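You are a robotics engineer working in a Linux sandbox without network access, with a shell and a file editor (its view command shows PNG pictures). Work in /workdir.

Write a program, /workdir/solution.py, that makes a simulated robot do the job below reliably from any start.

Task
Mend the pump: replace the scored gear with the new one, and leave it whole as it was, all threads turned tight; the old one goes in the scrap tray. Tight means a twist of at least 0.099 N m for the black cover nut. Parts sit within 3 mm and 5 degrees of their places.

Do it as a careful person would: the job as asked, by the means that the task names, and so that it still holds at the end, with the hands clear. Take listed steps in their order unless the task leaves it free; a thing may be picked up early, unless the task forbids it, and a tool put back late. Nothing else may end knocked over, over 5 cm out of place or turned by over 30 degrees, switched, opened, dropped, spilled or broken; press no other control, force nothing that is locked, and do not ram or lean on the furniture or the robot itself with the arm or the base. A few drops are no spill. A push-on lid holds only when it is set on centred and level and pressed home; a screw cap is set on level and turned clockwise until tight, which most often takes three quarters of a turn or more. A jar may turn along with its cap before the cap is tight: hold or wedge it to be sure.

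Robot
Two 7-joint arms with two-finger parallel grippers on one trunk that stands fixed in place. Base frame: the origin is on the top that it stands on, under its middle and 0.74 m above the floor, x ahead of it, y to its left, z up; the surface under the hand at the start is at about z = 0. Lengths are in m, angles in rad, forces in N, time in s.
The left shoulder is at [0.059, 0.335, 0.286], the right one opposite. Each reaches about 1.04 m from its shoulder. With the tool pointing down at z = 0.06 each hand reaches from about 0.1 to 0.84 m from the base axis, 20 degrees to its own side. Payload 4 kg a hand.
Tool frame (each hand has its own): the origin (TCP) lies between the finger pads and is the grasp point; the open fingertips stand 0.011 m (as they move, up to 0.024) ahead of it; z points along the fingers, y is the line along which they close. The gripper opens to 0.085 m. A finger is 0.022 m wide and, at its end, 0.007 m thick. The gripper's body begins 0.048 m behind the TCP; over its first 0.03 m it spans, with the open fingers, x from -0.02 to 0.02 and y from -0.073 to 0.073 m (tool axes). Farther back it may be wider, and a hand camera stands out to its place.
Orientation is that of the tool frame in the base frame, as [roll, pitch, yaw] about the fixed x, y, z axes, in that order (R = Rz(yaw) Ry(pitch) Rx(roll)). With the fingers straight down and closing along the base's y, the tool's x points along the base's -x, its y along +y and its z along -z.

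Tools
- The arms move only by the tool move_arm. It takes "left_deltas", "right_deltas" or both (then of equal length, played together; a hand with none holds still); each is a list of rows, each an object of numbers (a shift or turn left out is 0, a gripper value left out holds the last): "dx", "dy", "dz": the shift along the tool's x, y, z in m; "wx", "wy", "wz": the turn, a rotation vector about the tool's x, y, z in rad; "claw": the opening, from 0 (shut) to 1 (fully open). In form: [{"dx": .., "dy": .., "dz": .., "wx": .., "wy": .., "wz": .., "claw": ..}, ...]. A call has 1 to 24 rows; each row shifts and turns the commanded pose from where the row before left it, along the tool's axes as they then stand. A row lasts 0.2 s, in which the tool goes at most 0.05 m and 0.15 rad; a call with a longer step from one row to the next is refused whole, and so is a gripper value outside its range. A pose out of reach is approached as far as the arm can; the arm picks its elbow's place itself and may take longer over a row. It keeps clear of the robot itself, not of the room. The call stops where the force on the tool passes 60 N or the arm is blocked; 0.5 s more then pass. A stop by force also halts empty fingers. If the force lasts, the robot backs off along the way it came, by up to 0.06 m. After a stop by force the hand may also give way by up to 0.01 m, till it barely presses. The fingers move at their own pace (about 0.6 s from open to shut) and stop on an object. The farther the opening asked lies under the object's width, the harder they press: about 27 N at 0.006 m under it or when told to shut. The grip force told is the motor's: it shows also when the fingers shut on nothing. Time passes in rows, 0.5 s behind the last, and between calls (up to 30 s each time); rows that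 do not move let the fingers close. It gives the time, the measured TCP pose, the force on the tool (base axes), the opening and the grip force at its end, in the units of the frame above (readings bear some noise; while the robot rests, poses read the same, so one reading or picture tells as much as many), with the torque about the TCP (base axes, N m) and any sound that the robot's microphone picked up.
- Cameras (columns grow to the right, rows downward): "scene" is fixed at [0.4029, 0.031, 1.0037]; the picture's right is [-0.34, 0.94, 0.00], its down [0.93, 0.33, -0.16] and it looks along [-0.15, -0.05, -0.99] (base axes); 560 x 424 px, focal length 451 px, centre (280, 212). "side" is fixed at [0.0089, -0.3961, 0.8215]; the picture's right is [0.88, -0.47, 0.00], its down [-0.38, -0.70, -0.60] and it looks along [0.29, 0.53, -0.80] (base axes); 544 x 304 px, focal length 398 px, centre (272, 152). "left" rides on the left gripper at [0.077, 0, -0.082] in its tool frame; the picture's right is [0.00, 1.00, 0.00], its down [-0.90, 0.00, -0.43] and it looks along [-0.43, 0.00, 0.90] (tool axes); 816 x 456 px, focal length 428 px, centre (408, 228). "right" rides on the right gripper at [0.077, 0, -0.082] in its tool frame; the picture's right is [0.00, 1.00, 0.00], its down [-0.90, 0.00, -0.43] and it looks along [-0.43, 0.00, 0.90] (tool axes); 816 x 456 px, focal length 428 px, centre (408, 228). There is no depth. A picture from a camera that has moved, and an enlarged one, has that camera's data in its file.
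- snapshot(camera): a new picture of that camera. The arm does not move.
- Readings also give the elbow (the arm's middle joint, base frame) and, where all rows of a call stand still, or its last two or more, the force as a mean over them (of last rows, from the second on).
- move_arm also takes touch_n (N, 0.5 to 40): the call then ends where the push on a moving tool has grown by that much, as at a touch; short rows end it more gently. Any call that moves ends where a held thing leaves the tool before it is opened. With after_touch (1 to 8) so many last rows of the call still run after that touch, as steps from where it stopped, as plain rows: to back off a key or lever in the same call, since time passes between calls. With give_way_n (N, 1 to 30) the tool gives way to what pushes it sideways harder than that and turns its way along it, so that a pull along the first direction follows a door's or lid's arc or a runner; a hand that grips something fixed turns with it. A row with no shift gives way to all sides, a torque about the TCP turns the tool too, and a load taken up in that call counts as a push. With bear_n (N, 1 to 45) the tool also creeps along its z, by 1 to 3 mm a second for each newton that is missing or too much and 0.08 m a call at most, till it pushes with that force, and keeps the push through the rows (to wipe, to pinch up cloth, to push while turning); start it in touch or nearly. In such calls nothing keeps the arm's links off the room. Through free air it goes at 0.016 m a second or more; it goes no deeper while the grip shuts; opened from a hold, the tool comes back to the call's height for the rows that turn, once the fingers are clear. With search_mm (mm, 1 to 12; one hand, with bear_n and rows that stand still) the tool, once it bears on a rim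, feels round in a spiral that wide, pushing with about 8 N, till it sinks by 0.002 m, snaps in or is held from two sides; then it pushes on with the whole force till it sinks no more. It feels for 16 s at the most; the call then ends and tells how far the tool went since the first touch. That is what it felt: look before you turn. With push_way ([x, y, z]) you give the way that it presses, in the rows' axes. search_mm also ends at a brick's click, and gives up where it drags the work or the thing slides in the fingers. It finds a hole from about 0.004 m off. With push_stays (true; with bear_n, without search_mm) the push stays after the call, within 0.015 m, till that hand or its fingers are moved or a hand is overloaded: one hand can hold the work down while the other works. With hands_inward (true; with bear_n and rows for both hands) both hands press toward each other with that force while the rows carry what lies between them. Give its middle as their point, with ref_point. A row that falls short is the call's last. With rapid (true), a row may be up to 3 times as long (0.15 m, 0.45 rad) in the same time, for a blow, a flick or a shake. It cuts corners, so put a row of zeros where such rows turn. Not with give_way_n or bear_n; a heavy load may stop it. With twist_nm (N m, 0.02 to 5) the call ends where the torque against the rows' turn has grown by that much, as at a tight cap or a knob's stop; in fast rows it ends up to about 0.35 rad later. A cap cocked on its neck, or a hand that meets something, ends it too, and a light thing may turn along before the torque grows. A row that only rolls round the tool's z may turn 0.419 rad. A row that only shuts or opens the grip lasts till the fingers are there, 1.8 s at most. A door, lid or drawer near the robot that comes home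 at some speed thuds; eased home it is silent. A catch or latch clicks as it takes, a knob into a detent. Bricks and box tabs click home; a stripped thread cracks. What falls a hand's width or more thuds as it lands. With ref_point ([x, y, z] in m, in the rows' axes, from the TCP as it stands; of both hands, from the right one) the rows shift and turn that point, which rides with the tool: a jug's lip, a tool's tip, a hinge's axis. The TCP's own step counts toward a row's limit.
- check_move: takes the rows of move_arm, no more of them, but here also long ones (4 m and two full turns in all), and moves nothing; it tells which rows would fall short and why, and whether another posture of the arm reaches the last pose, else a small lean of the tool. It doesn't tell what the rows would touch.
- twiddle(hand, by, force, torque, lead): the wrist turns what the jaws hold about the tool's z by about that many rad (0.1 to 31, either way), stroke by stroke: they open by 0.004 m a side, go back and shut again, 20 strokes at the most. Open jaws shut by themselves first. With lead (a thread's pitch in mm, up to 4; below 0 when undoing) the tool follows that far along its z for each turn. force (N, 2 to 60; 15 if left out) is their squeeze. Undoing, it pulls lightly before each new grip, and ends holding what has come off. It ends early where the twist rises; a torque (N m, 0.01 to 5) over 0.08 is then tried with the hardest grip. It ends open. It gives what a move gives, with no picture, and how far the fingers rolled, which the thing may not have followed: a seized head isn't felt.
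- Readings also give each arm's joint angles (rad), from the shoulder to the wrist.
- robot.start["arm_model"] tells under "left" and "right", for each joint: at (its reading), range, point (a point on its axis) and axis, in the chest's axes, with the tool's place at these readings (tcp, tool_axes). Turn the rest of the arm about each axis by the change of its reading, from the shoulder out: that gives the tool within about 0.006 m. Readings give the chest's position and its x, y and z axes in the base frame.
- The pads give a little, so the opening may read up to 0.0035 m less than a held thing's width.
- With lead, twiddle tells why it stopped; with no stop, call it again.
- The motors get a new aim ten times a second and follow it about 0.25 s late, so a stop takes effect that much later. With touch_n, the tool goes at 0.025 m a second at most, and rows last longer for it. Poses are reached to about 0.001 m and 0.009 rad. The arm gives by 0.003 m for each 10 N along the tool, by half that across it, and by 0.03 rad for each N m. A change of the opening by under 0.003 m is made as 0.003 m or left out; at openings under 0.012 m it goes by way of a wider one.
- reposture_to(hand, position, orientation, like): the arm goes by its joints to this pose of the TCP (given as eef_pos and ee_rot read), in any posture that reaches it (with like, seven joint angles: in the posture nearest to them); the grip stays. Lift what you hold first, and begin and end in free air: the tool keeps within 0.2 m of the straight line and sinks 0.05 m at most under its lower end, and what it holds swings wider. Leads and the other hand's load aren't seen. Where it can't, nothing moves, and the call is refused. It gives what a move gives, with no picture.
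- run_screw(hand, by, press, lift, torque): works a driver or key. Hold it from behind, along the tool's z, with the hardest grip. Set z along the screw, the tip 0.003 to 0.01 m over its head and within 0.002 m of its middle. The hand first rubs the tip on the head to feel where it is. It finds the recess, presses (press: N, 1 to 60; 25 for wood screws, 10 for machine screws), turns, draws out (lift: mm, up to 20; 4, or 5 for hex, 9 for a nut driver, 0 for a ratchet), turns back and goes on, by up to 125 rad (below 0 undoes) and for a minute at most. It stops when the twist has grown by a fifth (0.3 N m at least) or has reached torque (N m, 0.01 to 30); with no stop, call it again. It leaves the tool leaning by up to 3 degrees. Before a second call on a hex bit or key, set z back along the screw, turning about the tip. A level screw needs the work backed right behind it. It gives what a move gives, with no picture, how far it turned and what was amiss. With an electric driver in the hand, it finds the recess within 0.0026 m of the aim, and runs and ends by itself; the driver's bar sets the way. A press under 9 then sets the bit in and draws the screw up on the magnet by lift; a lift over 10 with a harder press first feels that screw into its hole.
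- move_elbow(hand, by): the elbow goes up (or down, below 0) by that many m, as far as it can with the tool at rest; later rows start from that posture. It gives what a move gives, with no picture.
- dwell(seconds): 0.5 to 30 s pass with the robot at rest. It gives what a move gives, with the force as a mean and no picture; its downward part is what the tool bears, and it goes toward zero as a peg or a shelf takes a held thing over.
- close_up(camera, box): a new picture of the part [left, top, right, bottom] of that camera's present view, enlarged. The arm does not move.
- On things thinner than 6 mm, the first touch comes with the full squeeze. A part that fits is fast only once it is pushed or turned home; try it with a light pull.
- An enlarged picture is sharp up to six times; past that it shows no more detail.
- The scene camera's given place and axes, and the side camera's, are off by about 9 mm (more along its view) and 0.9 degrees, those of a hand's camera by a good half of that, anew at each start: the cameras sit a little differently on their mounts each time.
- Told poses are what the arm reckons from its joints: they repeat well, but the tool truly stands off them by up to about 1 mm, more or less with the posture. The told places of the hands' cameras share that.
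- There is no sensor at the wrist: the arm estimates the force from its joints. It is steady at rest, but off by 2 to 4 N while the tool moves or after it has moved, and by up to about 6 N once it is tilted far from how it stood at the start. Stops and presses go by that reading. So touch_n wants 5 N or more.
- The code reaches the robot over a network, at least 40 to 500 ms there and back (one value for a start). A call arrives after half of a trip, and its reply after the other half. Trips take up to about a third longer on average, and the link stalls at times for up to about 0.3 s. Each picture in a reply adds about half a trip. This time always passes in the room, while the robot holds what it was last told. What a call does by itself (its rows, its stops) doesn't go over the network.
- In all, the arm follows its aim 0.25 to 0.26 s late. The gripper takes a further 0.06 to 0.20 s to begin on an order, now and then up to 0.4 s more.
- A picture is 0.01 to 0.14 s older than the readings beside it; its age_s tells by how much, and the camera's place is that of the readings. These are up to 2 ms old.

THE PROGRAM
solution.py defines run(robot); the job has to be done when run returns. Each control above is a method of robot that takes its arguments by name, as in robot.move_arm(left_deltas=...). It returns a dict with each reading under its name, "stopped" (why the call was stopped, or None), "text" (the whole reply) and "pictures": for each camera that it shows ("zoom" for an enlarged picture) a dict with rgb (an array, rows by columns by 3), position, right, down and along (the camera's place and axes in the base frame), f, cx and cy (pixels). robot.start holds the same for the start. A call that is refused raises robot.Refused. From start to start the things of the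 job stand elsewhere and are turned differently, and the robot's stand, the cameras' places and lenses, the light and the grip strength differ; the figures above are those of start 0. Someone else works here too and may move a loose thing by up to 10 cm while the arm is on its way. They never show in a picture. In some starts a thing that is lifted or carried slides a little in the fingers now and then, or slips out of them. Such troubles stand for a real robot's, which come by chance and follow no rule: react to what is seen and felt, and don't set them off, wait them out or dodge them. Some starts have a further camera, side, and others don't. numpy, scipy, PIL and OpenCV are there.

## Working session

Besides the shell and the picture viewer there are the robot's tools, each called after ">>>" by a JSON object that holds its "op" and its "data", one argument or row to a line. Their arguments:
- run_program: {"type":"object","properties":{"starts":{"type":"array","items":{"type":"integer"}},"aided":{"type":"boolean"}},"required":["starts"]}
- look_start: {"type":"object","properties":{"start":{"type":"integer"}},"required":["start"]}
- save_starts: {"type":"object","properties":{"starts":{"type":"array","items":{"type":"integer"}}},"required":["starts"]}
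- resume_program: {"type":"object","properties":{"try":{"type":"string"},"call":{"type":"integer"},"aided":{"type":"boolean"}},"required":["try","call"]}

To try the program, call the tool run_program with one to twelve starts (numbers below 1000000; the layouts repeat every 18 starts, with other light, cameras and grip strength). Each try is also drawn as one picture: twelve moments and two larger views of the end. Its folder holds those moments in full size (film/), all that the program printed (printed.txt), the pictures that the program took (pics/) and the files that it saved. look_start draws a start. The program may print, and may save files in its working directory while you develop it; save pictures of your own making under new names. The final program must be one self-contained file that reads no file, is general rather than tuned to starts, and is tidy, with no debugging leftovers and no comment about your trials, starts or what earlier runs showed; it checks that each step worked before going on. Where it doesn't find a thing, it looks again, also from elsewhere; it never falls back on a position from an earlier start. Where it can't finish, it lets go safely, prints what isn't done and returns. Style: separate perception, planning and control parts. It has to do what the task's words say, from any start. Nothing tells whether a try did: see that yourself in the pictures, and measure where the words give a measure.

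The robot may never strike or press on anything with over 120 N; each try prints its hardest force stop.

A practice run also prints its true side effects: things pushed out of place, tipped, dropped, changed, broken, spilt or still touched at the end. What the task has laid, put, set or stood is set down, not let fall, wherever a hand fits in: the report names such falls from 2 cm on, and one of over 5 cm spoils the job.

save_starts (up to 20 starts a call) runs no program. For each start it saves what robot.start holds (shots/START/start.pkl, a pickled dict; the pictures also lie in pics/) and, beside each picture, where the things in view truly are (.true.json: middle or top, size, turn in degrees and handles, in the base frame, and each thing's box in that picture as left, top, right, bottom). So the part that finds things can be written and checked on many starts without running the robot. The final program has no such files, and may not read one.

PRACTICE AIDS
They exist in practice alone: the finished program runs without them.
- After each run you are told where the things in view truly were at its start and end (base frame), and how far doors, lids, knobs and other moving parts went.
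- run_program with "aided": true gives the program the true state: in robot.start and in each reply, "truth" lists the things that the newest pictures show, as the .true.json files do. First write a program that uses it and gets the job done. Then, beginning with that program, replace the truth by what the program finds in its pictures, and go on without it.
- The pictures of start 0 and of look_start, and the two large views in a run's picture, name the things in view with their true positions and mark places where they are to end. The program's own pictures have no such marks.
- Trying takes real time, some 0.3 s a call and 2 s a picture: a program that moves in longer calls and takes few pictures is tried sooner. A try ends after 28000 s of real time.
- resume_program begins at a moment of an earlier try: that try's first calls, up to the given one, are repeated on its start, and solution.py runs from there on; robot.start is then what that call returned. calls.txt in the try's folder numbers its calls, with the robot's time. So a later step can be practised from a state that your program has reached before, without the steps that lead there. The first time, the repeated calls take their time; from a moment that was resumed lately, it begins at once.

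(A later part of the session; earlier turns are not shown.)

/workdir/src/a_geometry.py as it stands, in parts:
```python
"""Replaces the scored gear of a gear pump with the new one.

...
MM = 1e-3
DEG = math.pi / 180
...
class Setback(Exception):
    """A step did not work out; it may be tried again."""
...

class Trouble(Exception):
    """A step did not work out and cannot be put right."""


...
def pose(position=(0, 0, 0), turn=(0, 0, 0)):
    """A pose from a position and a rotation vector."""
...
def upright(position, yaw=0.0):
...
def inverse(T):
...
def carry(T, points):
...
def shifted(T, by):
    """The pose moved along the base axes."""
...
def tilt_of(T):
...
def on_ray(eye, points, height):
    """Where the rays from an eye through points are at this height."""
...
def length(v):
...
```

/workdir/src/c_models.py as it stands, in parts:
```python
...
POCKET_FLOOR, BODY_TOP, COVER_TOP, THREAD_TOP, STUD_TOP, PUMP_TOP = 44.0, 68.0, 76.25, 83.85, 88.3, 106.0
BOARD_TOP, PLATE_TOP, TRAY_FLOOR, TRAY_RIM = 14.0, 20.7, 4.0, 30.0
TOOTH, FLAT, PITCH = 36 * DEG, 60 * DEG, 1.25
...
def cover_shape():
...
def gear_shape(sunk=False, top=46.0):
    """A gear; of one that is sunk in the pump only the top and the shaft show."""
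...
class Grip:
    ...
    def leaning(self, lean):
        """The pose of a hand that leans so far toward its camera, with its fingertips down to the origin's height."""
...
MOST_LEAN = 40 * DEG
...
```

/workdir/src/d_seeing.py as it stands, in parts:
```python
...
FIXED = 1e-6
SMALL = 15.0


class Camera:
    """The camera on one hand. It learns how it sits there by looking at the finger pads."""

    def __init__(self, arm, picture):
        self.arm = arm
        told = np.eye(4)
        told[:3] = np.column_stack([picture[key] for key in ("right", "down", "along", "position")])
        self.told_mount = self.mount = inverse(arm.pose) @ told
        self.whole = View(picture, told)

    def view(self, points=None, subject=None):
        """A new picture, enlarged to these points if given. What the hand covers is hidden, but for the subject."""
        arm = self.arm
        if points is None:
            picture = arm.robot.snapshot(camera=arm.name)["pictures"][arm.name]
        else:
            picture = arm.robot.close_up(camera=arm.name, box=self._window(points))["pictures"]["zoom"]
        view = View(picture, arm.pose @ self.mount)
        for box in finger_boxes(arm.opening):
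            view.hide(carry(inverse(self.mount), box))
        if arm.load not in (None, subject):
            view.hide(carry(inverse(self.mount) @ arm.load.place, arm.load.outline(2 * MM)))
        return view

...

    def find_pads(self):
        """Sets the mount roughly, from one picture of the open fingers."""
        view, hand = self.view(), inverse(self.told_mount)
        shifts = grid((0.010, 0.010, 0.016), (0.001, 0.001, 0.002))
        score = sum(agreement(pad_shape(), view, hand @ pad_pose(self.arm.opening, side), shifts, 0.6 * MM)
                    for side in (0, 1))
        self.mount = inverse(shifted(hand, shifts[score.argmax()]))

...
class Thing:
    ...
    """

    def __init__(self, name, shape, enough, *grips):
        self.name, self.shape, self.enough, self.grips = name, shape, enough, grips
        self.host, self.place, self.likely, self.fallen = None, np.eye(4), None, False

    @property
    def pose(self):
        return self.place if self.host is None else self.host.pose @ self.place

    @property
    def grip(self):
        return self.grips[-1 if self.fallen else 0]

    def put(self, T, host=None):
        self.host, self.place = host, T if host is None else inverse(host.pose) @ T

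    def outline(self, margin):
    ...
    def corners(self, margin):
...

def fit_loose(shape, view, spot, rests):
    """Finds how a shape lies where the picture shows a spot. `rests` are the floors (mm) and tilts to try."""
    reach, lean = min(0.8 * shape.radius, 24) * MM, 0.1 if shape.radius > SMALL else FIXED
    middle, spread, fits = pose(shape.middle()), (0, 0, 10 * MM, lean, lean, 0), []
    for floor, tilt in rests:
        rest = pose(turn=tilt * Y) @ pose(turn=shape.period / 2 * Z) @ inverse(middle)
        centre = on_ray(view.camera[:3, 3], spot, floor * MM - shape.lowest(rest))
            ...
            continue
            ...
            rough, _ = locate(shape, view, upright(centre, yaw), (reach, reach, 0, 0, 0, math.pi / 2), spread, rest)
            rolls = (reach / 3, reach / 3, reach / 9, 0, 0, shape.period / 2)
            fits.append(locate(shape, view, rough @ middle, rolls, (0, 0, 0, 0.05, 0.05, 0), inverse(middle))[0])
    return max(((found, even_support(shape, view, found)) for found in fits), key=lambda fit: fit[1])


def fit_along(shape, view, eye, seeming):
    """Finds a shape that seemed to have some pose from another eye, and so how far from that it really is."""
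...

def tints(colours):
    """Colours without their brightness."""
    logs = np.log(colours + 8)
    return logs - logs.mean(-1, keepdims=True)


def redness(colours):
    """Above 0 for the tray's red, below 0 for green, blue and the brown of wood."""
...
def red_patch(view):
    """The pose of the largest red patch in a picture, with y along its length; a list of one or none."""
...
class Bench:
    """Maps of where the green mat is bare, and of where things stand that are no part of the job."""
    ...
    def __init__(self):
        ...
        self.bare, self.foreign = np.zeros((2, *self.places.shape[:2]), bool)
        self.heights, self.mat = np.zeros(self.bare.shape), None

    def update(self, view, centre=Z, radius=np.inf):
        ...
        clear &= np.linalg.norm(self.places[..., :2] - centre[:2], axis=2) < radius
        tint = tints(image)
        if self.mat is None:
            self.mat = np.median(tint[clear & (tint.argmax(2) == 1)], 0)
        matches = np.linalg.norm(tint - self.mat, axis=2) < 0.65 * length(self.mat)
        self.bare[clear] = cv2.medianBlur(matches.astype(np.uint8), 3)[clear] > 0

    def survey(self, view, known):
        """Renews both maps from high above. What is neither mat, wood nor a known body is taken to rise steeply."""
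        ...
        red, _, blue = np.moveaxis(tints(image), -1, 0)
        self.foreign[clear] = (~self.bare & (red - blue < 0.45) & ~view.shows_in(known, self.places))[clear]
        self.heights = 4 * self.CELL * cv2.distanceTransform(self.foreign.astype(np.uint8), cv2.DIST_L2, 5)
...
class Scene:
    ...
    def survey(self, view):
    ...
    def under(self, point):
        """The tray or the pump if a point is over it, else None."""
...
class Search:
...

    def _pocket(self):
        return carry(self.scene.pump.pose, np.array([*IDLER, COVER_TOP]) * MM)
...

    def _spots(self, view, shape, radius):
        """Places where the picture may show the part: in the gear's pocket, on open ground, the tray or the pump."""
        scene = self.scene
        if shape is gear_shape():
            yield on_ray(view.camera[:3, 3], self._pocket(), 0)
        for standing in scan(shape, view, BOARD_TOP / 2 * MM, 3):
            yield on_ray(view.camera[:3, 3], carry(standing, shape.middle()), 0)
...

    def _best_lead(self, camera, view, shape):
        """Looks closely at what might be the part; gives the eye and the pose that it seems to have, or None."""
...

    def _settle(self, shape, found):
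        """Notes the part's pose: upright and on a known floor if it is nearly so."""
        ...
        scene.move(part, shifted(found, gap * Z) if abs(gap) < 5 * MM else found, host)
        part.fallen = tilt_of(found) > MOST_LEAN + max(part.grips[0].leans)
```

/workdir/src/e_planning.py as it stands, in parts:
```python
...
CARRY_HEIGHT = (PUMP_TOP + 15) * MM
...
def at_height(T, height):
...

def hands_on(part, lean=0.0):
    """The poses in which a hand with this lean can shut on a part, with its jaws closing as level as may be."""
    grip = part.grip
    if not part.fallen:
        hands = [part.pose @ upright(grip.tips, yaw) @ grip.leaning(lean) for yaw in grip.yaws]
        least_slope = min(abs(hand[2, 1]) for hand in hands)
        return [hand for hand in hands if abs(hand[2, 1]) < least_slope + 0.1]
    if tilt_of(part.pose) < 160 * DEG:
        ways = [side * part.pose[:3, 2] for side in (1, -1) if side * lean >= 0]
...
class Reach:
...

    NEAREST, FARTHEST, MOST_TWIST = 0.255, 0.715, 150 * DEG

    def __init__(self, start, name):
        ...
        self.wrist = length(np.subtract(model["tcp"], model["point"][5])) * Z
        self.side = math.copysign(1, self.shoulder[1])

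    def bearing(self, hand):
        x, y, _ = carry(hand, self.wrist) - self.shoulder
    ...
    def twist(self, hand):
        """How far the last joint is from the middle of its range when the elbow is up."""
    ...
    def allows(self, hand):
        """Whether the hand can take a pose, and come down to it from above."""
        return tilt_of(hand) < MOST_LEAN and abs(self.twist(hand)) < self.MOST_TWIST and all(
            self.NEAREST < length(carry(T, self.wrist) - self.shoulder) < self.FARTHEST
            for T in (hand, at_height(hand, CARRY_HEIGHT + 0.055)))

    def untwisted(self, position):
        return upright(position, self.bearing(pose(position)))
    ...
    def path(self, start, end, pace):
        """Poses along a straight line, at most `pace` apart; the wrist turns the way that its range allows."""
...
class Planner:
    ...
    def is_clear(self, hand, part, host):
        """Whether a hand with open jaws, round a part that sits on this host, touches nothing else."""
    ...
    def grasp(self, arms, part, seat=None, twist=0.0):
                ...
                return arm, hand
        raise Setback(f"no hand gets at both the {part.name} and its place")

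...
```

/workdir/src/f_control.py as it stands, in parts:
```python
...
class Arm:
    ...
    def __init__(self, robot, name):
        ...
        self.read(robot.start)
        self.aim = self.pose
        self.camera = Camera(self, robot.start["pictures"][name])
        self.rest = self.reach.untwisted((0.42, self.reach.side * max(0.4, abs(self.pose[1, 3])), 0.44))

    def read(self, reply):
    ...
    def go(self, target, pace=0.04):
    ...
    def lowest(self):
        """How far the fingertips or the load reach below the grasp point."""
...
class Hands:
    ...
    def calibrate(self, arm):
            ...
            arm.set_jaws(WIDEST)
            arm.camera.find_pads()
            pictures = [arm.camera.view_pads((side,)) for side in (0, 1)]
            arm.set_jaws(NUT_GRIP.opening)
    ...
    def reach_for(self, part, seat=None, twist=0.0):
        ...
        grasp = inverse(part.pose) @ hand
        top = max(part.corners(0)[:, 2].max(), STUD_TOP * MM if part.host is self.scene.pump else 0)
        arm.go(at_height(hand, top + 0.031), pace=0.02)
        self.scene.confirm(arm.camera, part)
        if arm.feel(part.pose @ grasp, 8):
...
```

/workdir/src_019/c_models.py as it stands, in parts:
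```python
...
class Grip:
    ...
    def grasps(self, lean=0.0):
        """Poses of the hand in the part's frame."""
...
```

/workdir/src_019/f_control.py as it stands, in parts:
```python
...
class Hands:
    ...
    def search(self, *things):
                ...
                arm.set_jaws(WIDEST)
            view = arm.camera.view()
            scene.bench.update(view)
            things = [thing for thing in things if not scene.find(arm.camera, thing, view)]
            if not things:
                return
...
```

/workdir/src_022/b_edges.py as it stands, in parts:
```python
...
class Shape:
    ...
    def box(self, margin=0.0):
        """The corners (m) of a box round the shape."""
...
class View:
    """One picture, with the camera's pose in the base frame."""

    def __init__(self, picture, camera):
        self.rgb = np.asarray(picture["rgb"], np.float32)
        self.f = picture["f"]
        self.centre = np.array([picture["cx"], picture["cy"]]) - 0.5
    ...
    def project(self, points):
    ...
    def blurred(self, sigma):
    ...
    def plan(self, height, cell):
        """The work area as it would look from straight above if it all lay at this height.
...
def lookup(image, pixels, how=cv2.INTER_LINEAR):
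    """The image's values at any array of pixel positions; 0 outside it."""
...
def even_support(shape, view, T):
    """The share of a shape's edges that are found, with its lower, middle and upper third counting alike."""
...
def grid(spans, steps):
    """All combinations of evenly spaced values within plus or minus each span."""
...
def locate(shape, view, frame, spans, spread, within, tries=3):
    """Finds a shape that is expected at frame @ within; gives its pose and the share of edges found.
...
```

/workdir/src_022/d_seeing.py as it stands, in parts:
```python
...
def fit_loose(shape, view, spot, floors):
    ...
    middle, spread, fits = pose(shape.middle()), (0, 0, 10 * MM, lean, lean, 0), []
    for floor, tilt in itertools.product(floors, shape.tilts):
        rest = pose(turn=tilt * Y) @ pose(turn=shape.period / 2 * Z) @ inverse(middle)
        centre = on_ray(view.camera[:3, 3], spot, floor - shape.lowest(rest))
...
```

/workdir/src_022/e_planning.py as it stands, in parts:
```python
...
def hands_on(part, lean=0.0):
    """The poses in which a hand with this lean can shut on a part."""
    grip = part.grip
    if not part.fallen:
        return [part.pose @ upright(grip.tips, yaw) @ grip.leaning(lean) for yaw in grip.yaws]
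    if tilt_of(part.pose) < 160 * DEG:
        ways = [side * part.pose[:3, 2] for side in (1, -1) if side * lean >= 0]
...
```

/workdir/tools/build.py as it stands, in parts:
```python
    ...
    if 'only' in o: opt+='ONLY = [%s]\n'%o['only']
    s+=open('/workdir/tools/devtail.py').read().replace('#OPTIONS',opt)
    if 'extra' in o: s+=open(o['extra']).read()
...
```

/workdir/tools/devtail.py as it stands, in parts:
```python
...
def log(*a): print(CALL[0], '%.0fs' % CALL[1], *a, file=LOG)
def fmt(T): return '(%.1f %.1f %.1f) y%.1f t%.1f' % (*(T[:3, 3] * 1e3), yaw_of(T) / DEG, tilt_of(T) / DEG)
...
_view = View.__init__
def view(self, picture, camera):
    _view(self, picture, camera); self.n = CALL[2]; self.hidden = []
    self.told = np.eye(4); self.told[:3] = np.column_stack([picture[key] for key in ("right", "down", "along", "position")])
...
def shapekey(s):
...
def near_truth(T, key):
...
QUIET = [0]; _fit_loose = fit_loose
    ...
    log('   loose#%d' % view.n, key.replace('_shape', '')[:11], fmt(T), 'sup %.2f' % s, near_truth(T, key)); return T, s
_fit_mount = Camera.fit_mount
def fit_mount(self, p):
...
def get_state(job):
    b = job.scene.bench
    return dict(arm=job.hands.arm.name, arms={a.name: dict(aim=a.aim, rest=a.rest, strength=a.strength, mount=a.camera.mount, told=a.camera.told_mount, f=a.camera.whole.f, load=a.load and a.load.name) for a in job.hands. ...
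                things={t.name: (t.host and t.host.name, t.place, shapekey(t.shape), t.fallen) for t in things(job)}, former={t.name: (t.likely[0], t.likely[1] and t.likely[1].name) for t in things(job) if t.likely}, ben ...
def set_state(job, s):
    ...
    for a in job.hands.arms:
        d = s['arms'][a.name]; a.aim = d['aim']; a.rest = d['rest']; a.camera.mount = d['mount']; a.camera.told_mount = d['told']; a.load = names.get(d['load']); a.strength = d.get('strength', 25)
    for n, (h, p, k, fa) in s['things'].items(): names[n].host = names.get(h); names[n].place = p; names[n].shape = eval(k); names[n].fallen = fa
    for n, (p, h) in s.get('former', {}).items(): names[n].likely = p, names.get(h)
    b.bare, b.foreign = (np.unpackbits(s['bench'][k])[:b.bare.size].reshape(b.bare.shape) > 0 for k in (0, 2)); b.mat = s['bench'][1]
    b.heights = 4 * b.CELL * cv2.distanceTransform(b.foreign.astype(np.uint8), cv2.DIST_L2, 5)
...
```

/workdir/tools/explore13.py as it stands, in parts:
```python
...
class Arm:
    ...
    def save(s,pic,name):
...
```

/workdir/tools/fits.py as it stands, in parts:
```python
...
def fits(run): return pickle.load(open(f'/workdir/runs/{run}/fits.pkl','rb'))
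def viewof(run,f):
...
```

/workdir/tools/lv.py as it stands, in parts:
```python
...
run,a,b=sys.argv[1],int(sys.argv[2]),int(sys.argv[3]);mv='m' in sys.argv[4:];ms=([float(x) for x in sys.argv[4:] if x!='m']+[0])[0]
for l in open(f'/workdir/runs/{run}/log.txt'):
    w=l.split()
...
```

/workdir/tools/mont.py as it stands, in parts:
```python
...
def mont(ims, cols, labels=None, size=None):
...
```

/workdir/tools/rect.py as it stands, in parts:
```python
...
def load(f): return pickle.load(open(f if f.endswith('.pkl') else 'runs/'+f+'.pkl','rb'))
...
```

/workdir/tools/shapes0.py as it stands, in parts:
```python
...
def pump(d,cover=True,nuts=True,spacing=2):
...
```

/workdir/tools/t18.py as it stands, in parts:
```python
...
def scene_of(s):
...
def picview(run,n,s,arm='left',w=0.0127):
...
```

```bash
cd /workdir && python - <<'E'
def sub(f,a,b):
    s=open(f).read(); assert s.count(a)==1,(f,a,s.count(a)); open(f,'w').write(s.replace(a,b))
# white balance
sub('src/b_edges.py','''    """One picture, with the camera's pose in the base frame."""

    def __init__(self, picture, camera):
        self.rgb = np.asarray(picture["rgb"], np.float32)
''','''    """One picture, with the camera's pose in the base frame and the gains that take out its colour cast."""

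    def __init__(self, picture, camera, gains=1.0):
        self.rgb = np.asarray(picture["rgb"], np.float32) * np.float32(gains)
''')
sub('src/d_seeing.py','''SMALL = 15.0
''','''SMALL = 15.0
MAT = np.array([-0.11, 0.146, -0.036])


def tints(colours):
    """Colours without their brightness."""
    logs = np.log(colours + 8)
    return logs - logs.mean(-1, keepdims=True)
''')
sub('src/d_seeing.py','''def tints(colours):
    """Colours without their brightness."""
    logs = np.log(colours + 8)
    return logs - logs.mean(-1, keepdims=True)


def redness''','''def redness''')
sub('src/d_seeing.py','''        self.arm = arm
        told =''','''        self.arm, self.gains = arm, np.ones(3)
        told =''')
sub('src/d_seeing.py','View(picture, arm.pose @ self.mount)','View(picture, arm.pose @ self.mount, self.gains)')
sub('src/d_seeing.py','''    def find_pads(self):
        """Sets the mount roughly, from one picture of the open fingers."""
        view, hand = self.view(), inverse(self.told_mount)
''','''    def balance(self, view):
        """Sets the gains so that the green mat has the tint MAT."""
        tint = tints(view.blurred(2))
        self.gains = self.gains * np.exp(MAT - np.median(tint[tint.argmax(2) == 1], 0))

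    def find_pads(self, view):
        """Sets the mount roughly, from a picture of the open fingers."""
        hand = inverse(self.told_mount)
''')
sub('src/f_control.py','''            arm.camera.find_pads()
''','''            view = arm.camera.view()
            arm.camera.balance(view)
            arm.camera.find_pads(view)
''')
sub('src/d_seeing.py','self.heights, self.mat = np.zeros(self.bare.shape), None','self.heights = np.zeros(self.bare.shape)')
sub('src/d_seeing.py','''        tint = tints(image)
        if self.mat is None:
            self.mat = np.median(tint[clear & (tint.argmax(2) == 1)], 0)
        matches = np.linalg.norm(tint - self.mat, axis=2) < 0.65 * length(self.mat)
''','''        matches = np.linalg.norm(tints(image) - MAT, axis=2) < 0.65 * length(MAT)
''')
# askew
sub('src/d_seeing.py','''def fit_loose(shape, view, spot, rests):
    """Finds how a shape lies where the picture shows a spot. `rests` are the floors (mm) and tilts to try."""
''','''def fit_rolled(shape, view, rough, reach):
    """Finds a tilted shape that lies within `reach` of a rough pose, but may be turned about its own axis."""
    middle = pose(shape.middle())
    spans = (reach, reach, reach / 3, 0, 0, min(shape.period, FLAT) / 2)
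    return locate(shape, view, rough @ middle, spans, (0, 0, 0, 0.05, 0.05, 0), inverse(middle))[0]


def fit_askew(shape, view, seat, tilt):
    """Finds a shape that has fallen onto its seat and leans there by up to this tilt."""
    middle, reach = pose(shape.middle()), min(0.6 * shape.radius, 14) * MM
    frame = shifted(seat @ middle, reach * Z)
    rough, _ = locate(shape, view, frame, (reach, reach, 0, tilt, tilt, 0), (0, 0, 10 * MM, 0, 0, 0.1), inverse(middle))
    found = fit_rolled(shape, view, rough, reach / 3)
    return found, even_support(shape, view, found)


def fit_loose(shape, view, spot, floors):
    """Finds the likeliest way for a shape to lie on one of these floors (mm), where the picture shows a spot."""
''')
sub('src/d_seeing.py','''    for floor, tilt in rests:
''','''    for floor, tilt in itertools.product(floors, shape.tilts):
''')
sub('src/d_seeing.py','''            rolls = (reach / 3, reach / 3, reach / 9, 0, 0, shape.period / 2)
            fits.append(locate(shape, view, rough @ middle, rolls, (0, 0, 0, 0.05, 0.05, 0), inverse(middle))[0])
''','''            fits.append(fit_rolled(shape, view, rough, reach / 3))
''')
s=open('src/d_seeing.py').read()
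a=s.index('    def _pocket(self):'); b=s.index('    def _spots(self')
s=s[:a]+s[b:]; open('src/d_seeing.py','w').write(s)
sub('src/d_seeing.py','''        """Places where the picture may show the part: in the gear's pocket, on open ground, the tray or the pump."""
        scene = self.scene
        if shape is gear_shape():
            yield on_ray(view.camera[:3, 3], self._pocket(), 0)
''','''        """Places where the picture may show the part: standing, or lying on open ground, the tray or the pump."""
        scene = self.scene
''')
s=open('src/d_seeing.py').read()
a=s.index('    def _best_lead(self'); b=s.index('    def _settle(self')
s=s[:a]+'''    def _fits(self, camera, view, shape, radius):
        """Looks closely at what might be the part; gives the pose and the support of each."""
        scene, part, eye = self.scene, self.thing, view.camera[:3, 3]
        if part.host is scene.pump:
            yield fit_askew(shape, camera.view(part.corners(radius)), part.pose, part.most_tilt)
        for spot in self._spots(view, shape, radius):
            over_pump = scene.under(on_ray(eye, spot, BODY_TOP * MM)) is scene.pump
            floors = (BOARD_TOP / 2, BODY_TOP, STUD_TOP) if over_pump else (BOARD_TOP / 2,)
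            yield fit_loose(shape, camera.view(spot + grid((2.4 * radius, 2.4 * radius, 0), 1)), spot, floors)

    def _best_lead(self, camera, view, shape):
        """The eye and the pose that the part seems to have from there, or None. Parts like it don't count."""
        eye, radius = view.camera[:3, 3], 0.8 * shape.radius * MM
        twins = [on_ray(eye, carry(other.pose, other.shape.middle()), 0) for other in self.scene.things
                 if other is not self.thing and other.shape.radius == shape.radius]
        lead, best = None, self.thing.enough
        for found, support in self._fits(camera, view, shape, radius):
            seeming = on_ray(eye, carry(found, shape.middle()), 0)
            if support > best and all(length(seeming - twin) > radius for twin in twins):
                lead, best = (eye, found), support
            if best > 0.65:
                break
        return lead

'''+s[b:]; open('src/d_seeing.py','w').write(s)
sub('src/d_seeing.py','tilt_of(found) > MOST_LEAN + max(part.grips[0].leans)','tilt_of(found) > part.most_tilt')
sub('src/d_seeing.py','''    def put(self, T, host=None):
''','''    @property
    def most_tilt(self):
        """How far a part may lean and still be taken as if it stood."""
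        return MOST_LEAN + max(self.grips[0].leans)

    def put(self, T, host=None):
''')
# grasps
sub('src/e_planning.py','''        hands = [part.pose @ upright(grip.tips, yaw) @ grip.leaning(lean) for yaw in grip.yaws]
        least_slope = min(abs(hand[2, 1]) for hand in hands)
        return [hand for hand in hands if abs(hand[2, 1]) < least_slope + 0.1]
''','''        return [part.pose @ upright(grip.tips, yaw) @ grip.leaning(lean) for yaw in grip.yaws]
''')
sub('src/e_planning.py','''shut on a part, with its jaws closing as level as may be."""''','''shut on a part."""''')
sub('src/e_planning.py','''def hands_on(part''','''def approach(hand, height):
    """Where a hand sets out at this height so as to come down with its pads on either side of what it grasps."""
    way = Z - hand[2, 1] * hand[:3, 1]
    return shifted(hand, way * (height - hand[2, 3]) / way[2])


def hands_on(part''')
sub('src/f_control.py','''        top = max(part.corners(0)[:, 2].max(), STUD_TOP * MM if part.host is self.scene.pump else 0)
        arm.go(at_height(hand, top + 0.031), pace=0.02)
''','''        top = PUMP_TOP * MM if self.scene.under(part.pose[:3, 3]) is self.scene.pump else 0
        arm.go(approach(hand, max(top, part.corners(0)[:, 2].max()) + 0.031), pace=0.02)
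''')
sub('src/e_planning.py','''        raise Setback(f"no hand gets at both the {part.name} and its place")''','''        raise OutOfReach(part)''')
sub('src/a_geometry.py','''class Trouble''','''class OutOfReach(Missing):
    """No hand can take a part from where it is thought to be and bring it to its place."""

    how = "can't be got at"


class Trouble''')
sub('src/e_planning.py','''    NEAREST, FARTHEST, MOST_TWIST = 0.255, 0.715, 150 * DEG
''','''    NEAREST, FARTHEST, CLEAR_OF_OTHER, MOST_TWIST = 0.255, 0.715, 0.168, 150 * DEG
''')
sub('src/e_planning.py','''        self.side = math.copysign(1, self.shoulder[1])
''','''        self.side = math.copysign(1, self.shoulder[1])
        self.barred = [(self.shoulder * (1, -1, 1), self.CLEAR_OF_OTHER)]
''')
sub('src/e_planning.py','''        return tilt_of(hand) < MOST_LEAN and abs(self.twist(hand)) < self.MOST_TWIST and all(
            self.NEAREST < length(carry(T, self.wrist) - self.shoulder) < self.FARTHEST
            for T in (hand, at_height(hand, CARRY_HEIGHT + 0.055)))
''','''        wrists = [carry(T, self.wrist) for T in (hand, at_height(hand, CARRY_HEIGHT + 0.055))]
        return (tilt_of(hand) < MOST_LEAN and abs(self.twist(hand)) < self.MOST_TWIST
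                and all(self.NEAREST < length(wrist - self.shoulder) < self.FARTHEST for wrist in wrists)
                and all(length((wrists[0] - centre)[:2]) > radius for centre, radius in self.barred))
''')
E
python - <<'E'
import re,glob,numpy as np
# how near has either wrist come to the other shoulder with a small error?
rows=[]
for f in glob.glob('/workdir/runs/0[12]*/log.txt'):
    for l in open(f):
        m=re.match(r'\d+ \d+s +([lr]) move \d+ .*?\((\S+) (\S+) (\S+)\) y(\S+) t(\S+) err \[(.*?)\]',l)
        if m and float(m[6])<3:
            p=np.array([float(m[2]),float(m[3])]);o=np.array([59,335 if m[1]=='r' else -335]);e=np.linalg.norm(np.array(m[7].split(),float))
            rows.append((np.linalg.norm(p-o),e,f.split('/')[3],m[1],p,m[4],m[5]))
rows.sort(key=lambda r:r[0]);last=None
for r in rows[:400]:
    k=(r[2],round(r[0]/6),r[1]>5)
    if k!=last and r[0]<200: print('%.0f err %.1f'%r[:2],*r[2:])
    last=k
E
```

```text
155 err 2.9 020_start37 r [192.2 255.1] 145.1 89.3
157 err 0.3 018_start19 r [195.2 256.7] 145.8 80.0
157 err 0.9 020_start37 r [194.7 255.3] 89.4 89.1
158 err 61.6 024_start52 r [203.  270.9] 172.1 145.2
158 err 0.7 020_start37 r [195.6 256.1] 146.2 89.0
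158 err 61.8 024_start52 r [203.1 270.7] 172.5 145.1
158 err 0.9 020_start37 r [195.8 255.9] 146.6 89.0
159 err 0.5 018_start19 r [196.7 256. ] 90.8 79.9
159 err 50.7 024_start52 r [208.8 282.3] 173.6 140.0
159 err 62.4 024_start52 r [204.2 270.2] 173.9 145.0
159 err 0.6 018_start19 r [196.8 255.6] 65.5 80.0
159 err 63.7 024_start52 r [203.9 268.9] 174.0 145.0
173 err 0.9 024_start52 r [202.  236.8] 173.5 80.5
174 err 1.5 019_start29 l [ 201.  -235.1] 145.7 -60.1
177 err 0.5 022_start47 l [ 207.5 -237.8] 145.8 -60.3
184 err 0.3 019_start29 l [ 207.9 -226.4] 147.3 -59.7
185 err 0.9 022_start45 r [201.  216.8] 145.2 73.4
185 err 1.0 019_start27 r [200.9 216.4] 145.1 73.2
185 err 0.5 022_start45 r [201.5 216.6] 66.4 73.3
185 err 0.4 019_start27 r [201.6 216.5] 172.4 73.2
186 err 1.5 022_start45 r [200.9 215. ] 65.6 73.3
186 err 0.8 019_start27 r [201.4 215.5] 65.9 73.3
186 err 1.7 019_start29 l [ 209.3 -225.6] 145.2 -60.2
186 err 1.2 019_start27 r [202.7 216.7] 66.3 73.3
186 err 1.0 022_start45 r [201.8 215.6] 90.9 73.3
186 err 0.7 019_start27 r [202.3 216.2] 90.4 73.2
187 err 1.2 019_start29 l [ 211.2 -227.2] 41.6 -59.7
188 err 1.8 022_start44 r [237.3 274.9] 144.8 75.7
189 err 2.3 022_start50 r [224.7 244.8] 145.5 78.6
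189 err 0.8 022_start44 r [238.1 274.6] 172.9 75.2
189 err 1.4 022_start50 r [225.9 245.3] 173.6 78.2
190 err 0.8 019_start32 r [226.1 245.1] 145.2 78.4
190 err 0.9 022_start50 r [227.  245.9] 66.2 78.2
190 err 0.5 019_start32 r [226.8 245.3] 172.2 78.4
191 err 1.0 022_start50 r [226.9 244.6] 90.8 78.5
196 err 0.7 019_start30 r [228.  234.8] 171.4 70.7
197 err 1.2 022_start48 r [228.  234.5] 145.6 70.4
197 err 0.4 019_start30 r [228.2 234.7] 66.0 70.7
197 err 1.2 022_start48 r [228.3 234.2] 91.6 70.3
197 err 0.8 022_start51 l [ 247.  -275.9] 172.4 -64.0
197 err 0.6 019_start30 r [228.6 234.6] 66.5 70.2
197 err 3.1 022_start51 l [ 247.5 -277.1] 57.0 -64.0
197 err 0.4 019_start33 l [ 247.6 -276.4] 146.2 -63.8
198 err 0.3 022_start48 r [228.8 234. ] 172.9 70.3
198 err 0.5 019_start33 l [ 247.6 -276.1] 71.6 -63.8
198 err 0.5 022_start51 l [ 247.9 -277. ] 145.8 -63.5
198 err 1.6 019_start30 r [229.7 235.4] 145.3 70.2
198 err 0.1 022_start48 r [229.  234.1] 66.0 70.4
198 err 1.1 022_start51 l [ 247.8 -276.3] 73.4 -64.0
198 err 2.8 019_start33 l [ 248.  -276.4] 56.9 -63.8
198 err 0.4 022_start48 r [229.3 233.9] 65.7 70.3
198 err 0.5 019_start33 l [ 248.3 -276. ] 171.5 -63.8
200 err 1.9 019_start36 r [217.9 214.3] 144.9 77.6
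```

```bash
cd /workdir && python - <<'E'
def sub(f,a,b):
    s=open(f).read(); assert s.count(a)==1,(f,a,s.count(a)); open(f,'w').write(s.replace(a,b))
sub('src/e_planning.py','0.255, 0.715, 0.168,','0.255, 0.715, 0.165,')
sub('src/e_planning.py','''    def untwisted(self, position):''','''    def bar(self, hand):
        """Notes a pose in free air that the arm has turned out not to reach."""
        self.barred.append((carry(hand, self.wrist), 0.03))

    def untwisted(self, position):''')
sub('src/f_control.py','''            self.aim = self.pose
            raise Setback(f"the {self.name} hand did not get where it was sent")''','''            self.aim = self.pose
            if target[2, 3] > CARRY_HEIGHT + self.lowest() - 1 * MM:
                self.reach.bar(target)
            raise Setback(f"the {self.name} hand did not get where it was sent")''')
sub('tools/devtail.py','bench=(np.packbits(b.bare), b.mat, np.packbits(b.foreign))','bench=(np.packbits(b.bare), None, np.packbits(b.foreign))')
sub('tools/devtail.py',"; b.mat = s['bench'][1]","")
sub('tools/devtail.py',"mount=a.camera.mount,","mount=a.camera.mount, gains=a.camera.gains,")
sub('tools/devtail.py',"a.camera.mount = d['mount'];","a.camera.mount = d['mount']; a.camera.gains = d.get('gains', 1.0);")
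sub('tools/devtail.py',"""def view(self, picture, camera):
    _view(self, picture, camera);""","""def view(self, picture, camera, gains=1.0):
    _view(self, picture, camera, gains);""")
sub('tools/devtail.py',"_fit_mount = Camera.fit_mount","""_fit_askew = fit_askew
def fit_askew(shape, view, *a):
    QUIET[0] = 1; T, s = _fit_askew(shape, view, *a); QUIET[0] = 0; key = shapekey(shape)
    log('   askew#%d' % view.n, key.replace('_shape', '')[:11], fmt(T), 'sup %.2f' % s, near_truth(T, key)); return T, s
_fit_mount = Camera.fit_mount""")
E
cd tools; python t21.py | head -3; cat > t19.py <<'E'
from fits import *
import re
for run,word,key in (('023_start53','scored gear','gear\(True\)'),('023_start54','scored gear','gear\(True\)'),('023_start57','scored gear','gear\(True\)'),('024_start57','cover','cover\(\)')):
    L=open(f'/workdir/runs/{run}/log.txt').read(); L=L[L.index(f'SETBACK the {word} has left'):]
    ns=[int(m) for m in re.findall(r'fit#(\d+) '+key,L)]; print(run,re.findall(r'fit#\d+ '+key+'.*(TRUE.*)',L)[0])
    F=fits(run); last=None; sh=gear_shape() if 'gear' in word else cover_shape(); seat=None
    for n in ns[:6]:
        f=[f for f in F if f['n']==n][0]; v=viewof(run,f); t=time.time()
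        if seat is None: seat=f['frame']@f['within']
        T,s=fit_askew(sh,v,seat,(70 if 'gear' in word else 40)*DEG)
        out=f'  {n} {fmt(T)} sup {s:.2f} {time.time()-t:.1f}s'
        if last is not None:
            A,s2=fit_along(sh,v,*last); out+=f' | along {fmt(A)} {s2:.2f}'
        print(out); last=(v.camera[:3,3],T)
E
python t19.py 2>&1 | grep -v Warn
```

```text
53 15 tilt 38 slope 0.62 []
53 15 tilt 36 slope 0.57 []
53 15 tilt 34 slope 0.52 []
  for run,word,key in (('023_start53','scored gear','gear\(True\)'),('023_start54','scored gear','gear\(True\)'),('023_start57','scored gear','gear\(True\)'),('024_start57','cover','cover\(\)')):
  for run,word,key in (('023_start53','scored gear','gear\(True\)'),('023_start54','scored gear','gear\(True\)'),('023_start57','scored gear','gear\(True\)'),('024_start57','cover','cover\(\)')):
  for run,word,key in (('023_start53','scored gear','gear\(True\)'),('023_start54','scored gear','gear\(True\)'),('023_start57','scored gear','gear\(True\)'),('024_start57','cover','cover\(\)')):
  for run,word,key in (('023_start53','scored gear','gear\(True\)'),('023_start54','scored gear','gear\(True\)'),('023_start57','scored gear','gear\(True\)'),('024_start57','cover','cover\(\)')):
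023_start53 TRUE [294.  71.  77.] -90.0 59
  89 (294.3 50.7 65.7) yaw 17.9 tilt 59.2 sup 0.72 9.5s
  91 (293.9 50.7 66.1) yaw 18.0 tilt 59.5 sup 0.73 9.2s | along (294.0 50.9 65.0) yaw 18.0 tilt 59.5 0.71
  114 (294.1 54.6 66.4) yaw 16.8 tilt 50.6 sup 0.61 9.6s | along (294.2 50.6 65.4) yaw 18.0 tilt 59.4 0.78
  137 (293.6 50.8 66.4) yaw 17.9 tilt 59.3 sup 0.71 9.4s | along (294.2 53.6 62.0) yaw 18.4 tilt 51.4 0.56
  160 (293.9 51.0 67.0) yaw 18.0 tilt 59.2 sup 0.79 9.9s | along (293.8 50.9 66.2) yaw 18.0 tilt 59.3 0.77
  183 (294.1 51.3 66.3) yaw 18.0 tilt 59.3 sup 0.74 10.5s | along (294.0 51.1 67.0) yaw 18.0 tilt 59.3 0.75
023_start54 TRUE [297.  70.  84.] -75.0 33
  77 (291.3 55.1 65.3) yaw -6.8 tilt 40.1 sup 0.62 10.4s
  79 (290.9 57.1 65.5) yaw -7.9 tilt 33.4 sup 0.78 10.4s | along (290.9 57.4 63.5) yaw -7.9 tilt 33.4 0.76
  102 (291.0 57.0 65.9) yaw -7.9 tilt 33.5 sup 0.81 9.8s | along (291.0 57.0 65.7) yaw -7.9 tilt 33.5 0.81
  125 (293.4 63.7 61.0) yaw -7.9 tilt 21.7 sup 0.42 9.0s | along (290.5 57.0 64.6) yaw -7.8 tilt 33.5 0.74
  148 (290.7 56.8 65.5) yaw -7.7 tilt 33.5 sup 0.78 9.6s | along (292.1 60.3 69.4) yaw -6.6 tilt 23.4 0.31
  171 (290.5 57.1 64.8) yaw -7.9 tilt 33.5 sup 0.81 9.1s | along (290.7 56.9 65.8) yaw -7.9 tilt 33.5 0.79
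023_start57 TRUE [294.   0.  83.] -89.0 36
  79 (294.1 -14.0 64.8) yaw 18.6 tilt 35.7 sup 0.70 9.9s
  81 (293.4 -14.1 66.6) yaw 18.7 tilt 35.4 sup 0.76 9.9s | along (293.7 -14.0 64.5) yaw 18.7 tilt 35.4 0.76
  104 (293.6 -14.0 63.8) yaw 18.0 tilt 31.4 sup 0.52 10.3s | along (293.6 -14.3 63.6) yaw 18.9 tilt 35.5 0.76
  127 (293.5 -14.4 65.9) yaw 18.9 tilt 35.6 sup 0.75 11.2s | along (294.1 -14.6 65.1) yaw 18.9 tilt 35.6 0.73
  150 (293.8 -13.3 66.9) yaw 18.8 tilt 35.5 sup 0.73 10.7s | along (293.9 -14.1 64.1) yaw 18.8 tilt 35.5 0.72
  173 (294.1 -14.3 65.3) yaw 18.8 tilt 35.5 sup 0.69 10.1s | along (294.0 -14.2 64.1) yaw 18.8 tilt 35.5 0.67
024_start57 TRUE [298. -11. 107.] -90.0 27
  69 (292.7 -17.7 96.2) yaw -3.2 tilt 27.0 sup 0.74 5.5s
  92 (291.2 -21.1 80.0) yaw -2.2 tilt 18.2 sup 0.40 5.7s | along (292.7 -17.8 95.2) yaw -3.2 tilt 27.2 0.88
  114 (292.7 -17.7 95.9) yaw -3.2 tilt 27.0 sup 0.81 5.5s | along (292.7 -17.3 90.4) yaw -4.1 tilt 23.2 0.47
  137 (293.0 -17.9 96.2) yaw -3.1 tilt 27.2 sup 0.76 5.5s | along (292.8 -17.8 96.4) yaw -3.1 tilt 27.2 0.88
  159 (292.9 -17.3 96.3) yaw -3.2 tilt 26.9 sup 0.80 5.4s | along (293.0 -17.4 97.2) yaw -3.2 tilt 27.0 0.81
  182 (293.2 -20.7 78.7) yaw -1.5 tilt 20.8 sup 0.37 5.4s | along (293.2 -17.4 97.6) yaw -3.1 tilt 27.3 0.88
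```

```bash
cd /workdir && python - <<'E'
def sub(f,a,b):
    s=open(f).read(); assert s.count(a)==1,(f,a,s.count(a)); open(f,'w').write(s.replace(a,b))
sub('src/d_seeing.py','''    frame = shifted(seat @ middle, reach * Z)
    rough, _ = locate(shape, view, frame, (reach, reach, 0, tilt, tilt, 0), (0, 0, 10 * MM, 0, 0, 0.1), inverse(middle))
    found = fit_rolled(shape, view, rough, reach / 3)
''','''    found = shifted(seat, reach * Z)
    for shift, turn in ((reach, tilt), (reach / 3, 12 * DEG)):
        spans, spread = (shift, shift, 0, turn, turn, 0), (0, 0, 10 * MM, 0, 0, 0.1)
        found = fit_rolled(shape, view, locate(shape, view, found @ middle, spans, spread, inverse(middle))[0], reach / 3)
''')
sub('src/d_seeing.py','''        if part.host is scene.pump:
            yield fit_askew(shape, camera.view(part.corners(radius)), part.pose, part.most_tilt)
''','''        seat, host = part.likely
        if host is scene.pump:
            yield fit_askew(shape, camera.view(carry(seat, shape.box(radius))), seat, part.most_tilt)
''')
sub('src/d_seeing.py','= None, np.eye(4), None, False','= None, np.eye(4), (None, None), False')
sub('tools/devtail.py','if t.likely}','if t.likely[0] is not None}')
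E
cd tools; python -W ignore t19.py 2>&1 | cut -c1-110; cat t15.py | head -30
```

```text
023_start53 TRUE [294.  71.  77.] -90.0 59
  89 (294.3 50.7 65.7) yaw 17.9 tilt 59.2 sup 0.72 10.5s
  91 (293.9 50.7 66.0) yaw 18.0 tilt 59.5 sup 0.73 10.7s | along (294.0 50.9 65.0) yaw 18.0 tilt 59.4 0.71
  114 (294.6 50.6 65.9) yaw 18.0 tilt 59.4 sup 0.79 9.9s | along (294.2 50.6 65.4) yaw 18.0 tilt 59.4 0.78
  137 (293.6 50.8 66.4) yaw 17.9 tilt 59.3 sup 0.72 10.6s | along (294.1 50.8 65.6) yaw 17.9 tilt 59.3 0.72
  160 (294.0 50.9 66.5) yaw 18.0 tilt 59.3 sup 0.79 10.9s | along (293.8 50.9 66.1) yaw 18.0 tilt 59.3 0.78
  183 (294.1 51.3 66.3) yaw 18.0 tilt 59.3 sup 0.74 11.3s | along (294.0 51.1 67.0) yaw 18.0 tilt 59.3 0.76
023_start54 TRUE [297.  70.  84.] -75.0 33
  77 (291.3 57.3 65.2) yaw -7.8 tilt 33.5 sup 0.76 10.6s
  79 (290.9 57.1 65.8) yaw -7.9 tilt 33.4 sup 0.78 9.9s | along (291.1 57.3 65.2) yaw -7.9 tilt 33.4 0.76
  102 (291.1 57.1 66.2) yaw -7.9 tilt 33.5 sup 0.81 9.5s | along (291.0 57.0 65.7) yaw -7.9 tilt 33.5 0.81
  125 (290.2 56.9 65.3) yaw -7.8 tilt 33.5 sup 0.76 9.6s | along (290.5 57.0 64.6) yaw -7.8 tilt 33.5 0.74
  148 (290.7 56.9 65.9) yaw -7.7 tilt 33.5 sup 0.78 9.8s | along (290.5 56.9 65.4) yaw -7.7 tilt 33.5 0.75
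  171 (290.6 57.0 65.1) yaw -7.9 tilt 33.5 sup 0.81 9.8s | along (290.7 56.9 65.7) yaw -7.9 tilt 33.5 0.79
023_start57 TRUE [294.   0.  83.] -89.0 36
  79 (294.1 -14.0 64.8) yaw 18.6 tilt 35.7 sup 0.70 9.8s
  81 (293.4 -14.1 66.7) yaw 18.7 tilt 35.4 sup 0.76 9.7s | along (293.7 -14.0 64.5) yaw 18.7 tilt 35.4 0.76
  104 (294.2 -13.4 66.3) yaw 18.9 tilt 35.5 sup 0.76 9.5s | along (293.6 -14.3 63.6) yaw 18.9 tilt 35.5 0.76
  127 (293.5 -14.4 65.8) yaw 18.9 tilt 35.6 sup 0.75 9.7s | along (293.8 -14.1 64.2) yaw 18.9 tilt 35.6 0.73
  150 (293.8 -13.3 67.0) yaw 18.8 tilt 35.5 sup 0.73 9.9s | along (293.9 -14.1 64.1) yaw 18.8 tilt 35.5 0.72
  173 (294.1 -14.3 65.3) yaw 18.8 tilt 35.5 sup 0.69 10.2s | along (294.0 -14.2 64.1) yaw 18.8 tilt 35.5 0.67
024_start57 TRUE [298. -11. 107.] -90.0 27
  69 (292.7 -17.7 96.2) yaw -3.2 tilt 27.0 sup 0.73 5.9s
  92 (291.2 -21.1 79.5) yaw -2.2 tilt 17.5 sup 0.40 5.9s | along (292.7 -17.8 95.2) yaw -3.2 tilt 27.2 0.88
  114 (292.7 -17.7 95.9) yaw -3.2 tilt 27.0 sup 0.80 6.2s | along (292.7 -17.3 89.5) yaw -3.0 tilt 20.4 0.32
  137 (293.0 -17.9 96.3) yaw -3.1 tilt 27.2 sup 0.76 6.2s | along (292.8 -17.8 96.4) yaw -3.1 tilt 27.2 0.88
  159 (293.0 -17.3 96.5) yaw -3.2 tilt 27.0 sup 0.79 5.9s | along (293.0 -17.4 97.2) yaw -3.2 tilt 27.0 0.82
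  182 (293.4 -20.8 82.5) yaw -2.0 tilt 22.3 sup 0.42 6.1s | along (293.2 -17.4 97.6) yaw -3.1 tilt 27.3 0.88
from fits import *
def wv(run,n,nf,arm,st):
    F=[f for f in fits(run) if f['n']==nf][0];s=pickle.load(open(f'/workdir/runs/{run}/state{st}.pkl','rb'));d=s['arms'][arm]
    v=View(dict(rgb=np.array(Image.open(pics(run)[n-1]).convert('RGB')),f=d['f'],cx=408,cy=228),F['camera'])
    for b in finger_boxes(.0853): v.hide(carry(inverse(d['mount']),b))
    sc=Scene();N={t.name:t for t in sc.things};N.update({f'nut {k+1}':t for k,t in enumerate(sc.nuts)})
    for nme,(h,p,k) in s['things'].items(): N[nme].host=N.get(h);N[nme].place=p;N[nme].shape=eval(k)
    return v,sc
class Cam:
    def __init__(s,v): s.v=v
    def view(s,*a): return s.v
ims=[]
def trial(v,sc,part,true=None):
    was=part.pose,part.host;part.put(pose((0,.4,0)));sc.survey(v);S=Search(sc,part);shape=gear_shape() if part.shape.radius==22 else part.shape
    sp=list(S._spots(v,shape,.8*shape.radius*MM));t=0;lead=None
    if true is None: true=on_ray(v.camera[:3,3],carry(was[0],shape.middle()),0)[:2]
    d=[length(p[:2]-true) for p in sp];print(part.name,'rank',np.flatnonzero(np.array(d)<.6*shape.radius*MM),'d %.0f'%(min(d)*1e3),'lead',lead and fmt(lead[1]),'t %.1f'%t)
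    part.put(*was);return lead,sp
v,sc=wv('019_start34',169,170,'right',10);trial(v,sc,sc.nuts[2],(.331,-.087))
for p in (sc.old_gear,sc.cover,sc.nuts[0]): trial(v,sc,p)
lead=None
for n,nf in ((146,147),(152,153)):
    v,sc=wv('018_start26',n,nf,'left',5)
    for p in (sc.cover,sc.new_gear,*sc.nuts): trial(v,sc,p)
    l,sp=trial(v,sc,sc.old_gear,(.18,-.135))
    im=v.rgb.astype("u1").copy()
    for k,p in enumerate(sp): q=tuple(v.project(p).astype(int));cv2.circle(im,q,22,(255,255,0));cv2.putText(im,str(k),(q[0]+22,q[1]),0,.4,(255,0,255))
    ims.append(im)
mont(ims[:2],2,size=(612,342)).save('/workdir/view/o.png')
```

```bash
cd /workdir/tools && cat > t22.py <<'E'
from t18 import *
from mont import mont
ims=[];lab=[]
for d in sorted(glob.glob('/workdir/runs/02[24]_start*')):
    run=os.path.basename(d); s=pickle.load(open(d+'/state1.pkl','rb')); sc=scene_of(s)
    L=sorted(g for g in glob.glob(f'{d}/pics/*_left.png') if not os.path.basename(g).startswith('000'))
    t=tints(cv2.GaussianBlur(np.float32(Image.open(L[0]).convert('RGB')),(0,0),2)); gains=np.exp(MAT-np.median(t[t.argmax(2)==1],0))
    v=picview(run,os.path.basename(L[1])[:3],s,w=.0853); v.rgb=v.rgb*np.float32(gains)
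    old=sc.bench.bare.sum(),sc.bench.foreign.sum(); sc.bench=Bench(); sc.survey(v); b=sc.bench
    im,clear,pl=v.plan(0,b.CELL); tt=tints(im); rb=tt[...,0]-tt[...,2]
    board=(np.abs(pl[...,:2]-(sc.pump.pose[:2,3]+(0.002,0.193)))<(.06,.08)).all(2)&clear
    px=v.project(carry(sc.tray.pose,grid((0.05,0.07,0),0.005)+TRAY_RIM*MM*Z)); px=px[v.is_clear(px)]; red=redness(lookup(v.blurred(2),px))
    print(run[-2:],'wood r-b %.2f %.2f'%tuple(np.percentile(rb[board],[5,50])),'wood redness %.2f'%np.median(redness(im[board])),'tray red %.2f green %.2f'%(np.mean(red>.15),np.mean(red<-.3)),'median %.2f'%np.median(red),'patch',len(red_patch(v)),'mat dev %.2f'%np.percentile(np.linalg.norm(tt[b.bare]-MAT,axis=1)/length(MAT),95))
    if run[-2:] in ('46','49','52','51'):
        o=np.clip(im*1.3,0,255).astype('u1'); m=o.copy(); m[b.bare]=(0,200,0); m[b.foreign]=(255,0,255); ims.append(np.vstack([o.transpose(1,0,2),m.transpose(1,0,2)])); lab.append(run)
mont(ims,4,lab).save('/workdir/view/o.png')
E
python t22.py
```

```text
44 wood r-b 0.30 0.57 wood redness -0.16 tray red 0.86 green 0.00 median 0.59 patch 1 mat dev 0.24
45 wood r-b 0.53 0.57 wood redness -0.16 tray red 0.89 green 0.00 median 0.53 patch 1 mat dev 0.21
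46 wood r-b 0.37 0.56 wood redness -0.13 tray red 0.89 green 0.00 median 0.64 patch 1 mat dev 0.25
47 wood r-b 0.46 0.53 wood redness -0.14 tray red 0.89 green 0.00 median 0.72 patch 1 mat dev 0.21
48 wood r-b 0.50 0.55 wood redness -0.16 tray red 0.88 green 0.00 median 0.53 patch 1 mat dev 0.20
49 wood r-b 0.50 0.58 wood redness -0.16 tray red 0.86 green 0.00 median 0.58 patch 1 mat dev 0.21
50 wood r-b 0.51 0.57 wood redness -0.17 tray red 0.88 green 0.00 median 0.55 patch 1 mat dev 0.27
51 wood r-b 0.47 0.54 wood redness -0.14 tray red 0.89 green 0.00 median 0.64 patch 1 mat dev 0.20
52 wood r-b 0.49 0.56 wood redness -0.13 tray red 0.89 green 0.00 median 0.67 patch 1 mat dev 0.22
53 wood r-b 0.14 0.58 wood redness -0.14 tray red 0.91 green 0.00 median 0.57 patch 1 mat dev 0.23
54 wood r-b 0.52 0.58 wood redness -0.16 tray red 0.90 green 0.00 median 0.60 patch 1 mat dev 0.21
57 wood r-b 0.20 0.57 wood redness -0.14 tray red 0.89 green 0.00 median 0.64 patch 1 mat dev 0.19
58 wood r-b 0.51 0.58 wood redness -0.15 tray red 0.89 green 0.00 median 0.64 patch 1 mat dev 0.19
59 wood r-b 0.46 0.53 wood redness -0.16 tray red 0.87 green 0.00 median 0.67 patch 1 mat dev 0.21
```

View /workdir/view/o.png

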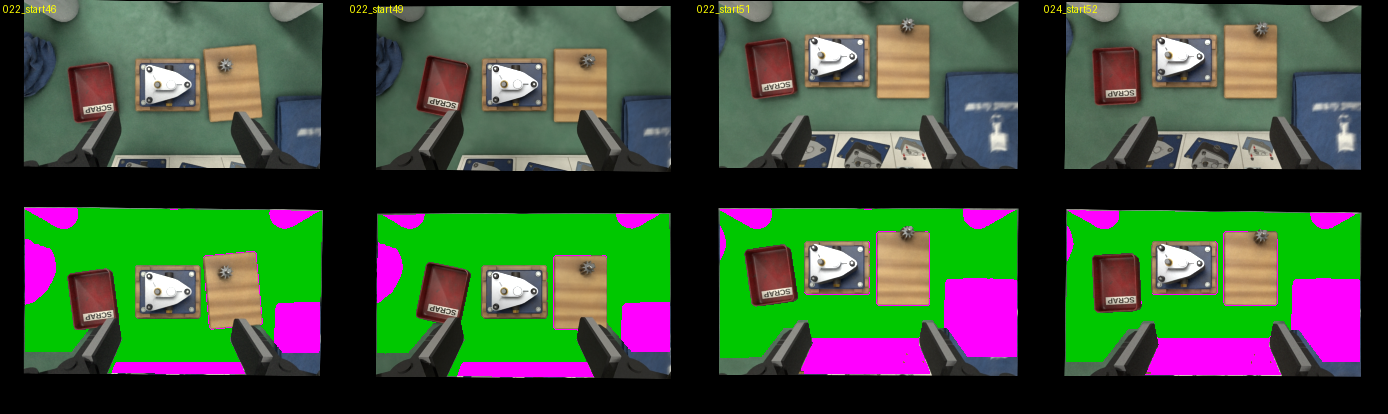

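```bash
cd /workdir && sed -i 's/red - blue < 0.45/red - blue < 0.35/' src/d_seeing.py && python tools/build.py dev until=9 extra=tools/x_fault.py
```

```text
2021 lines
```

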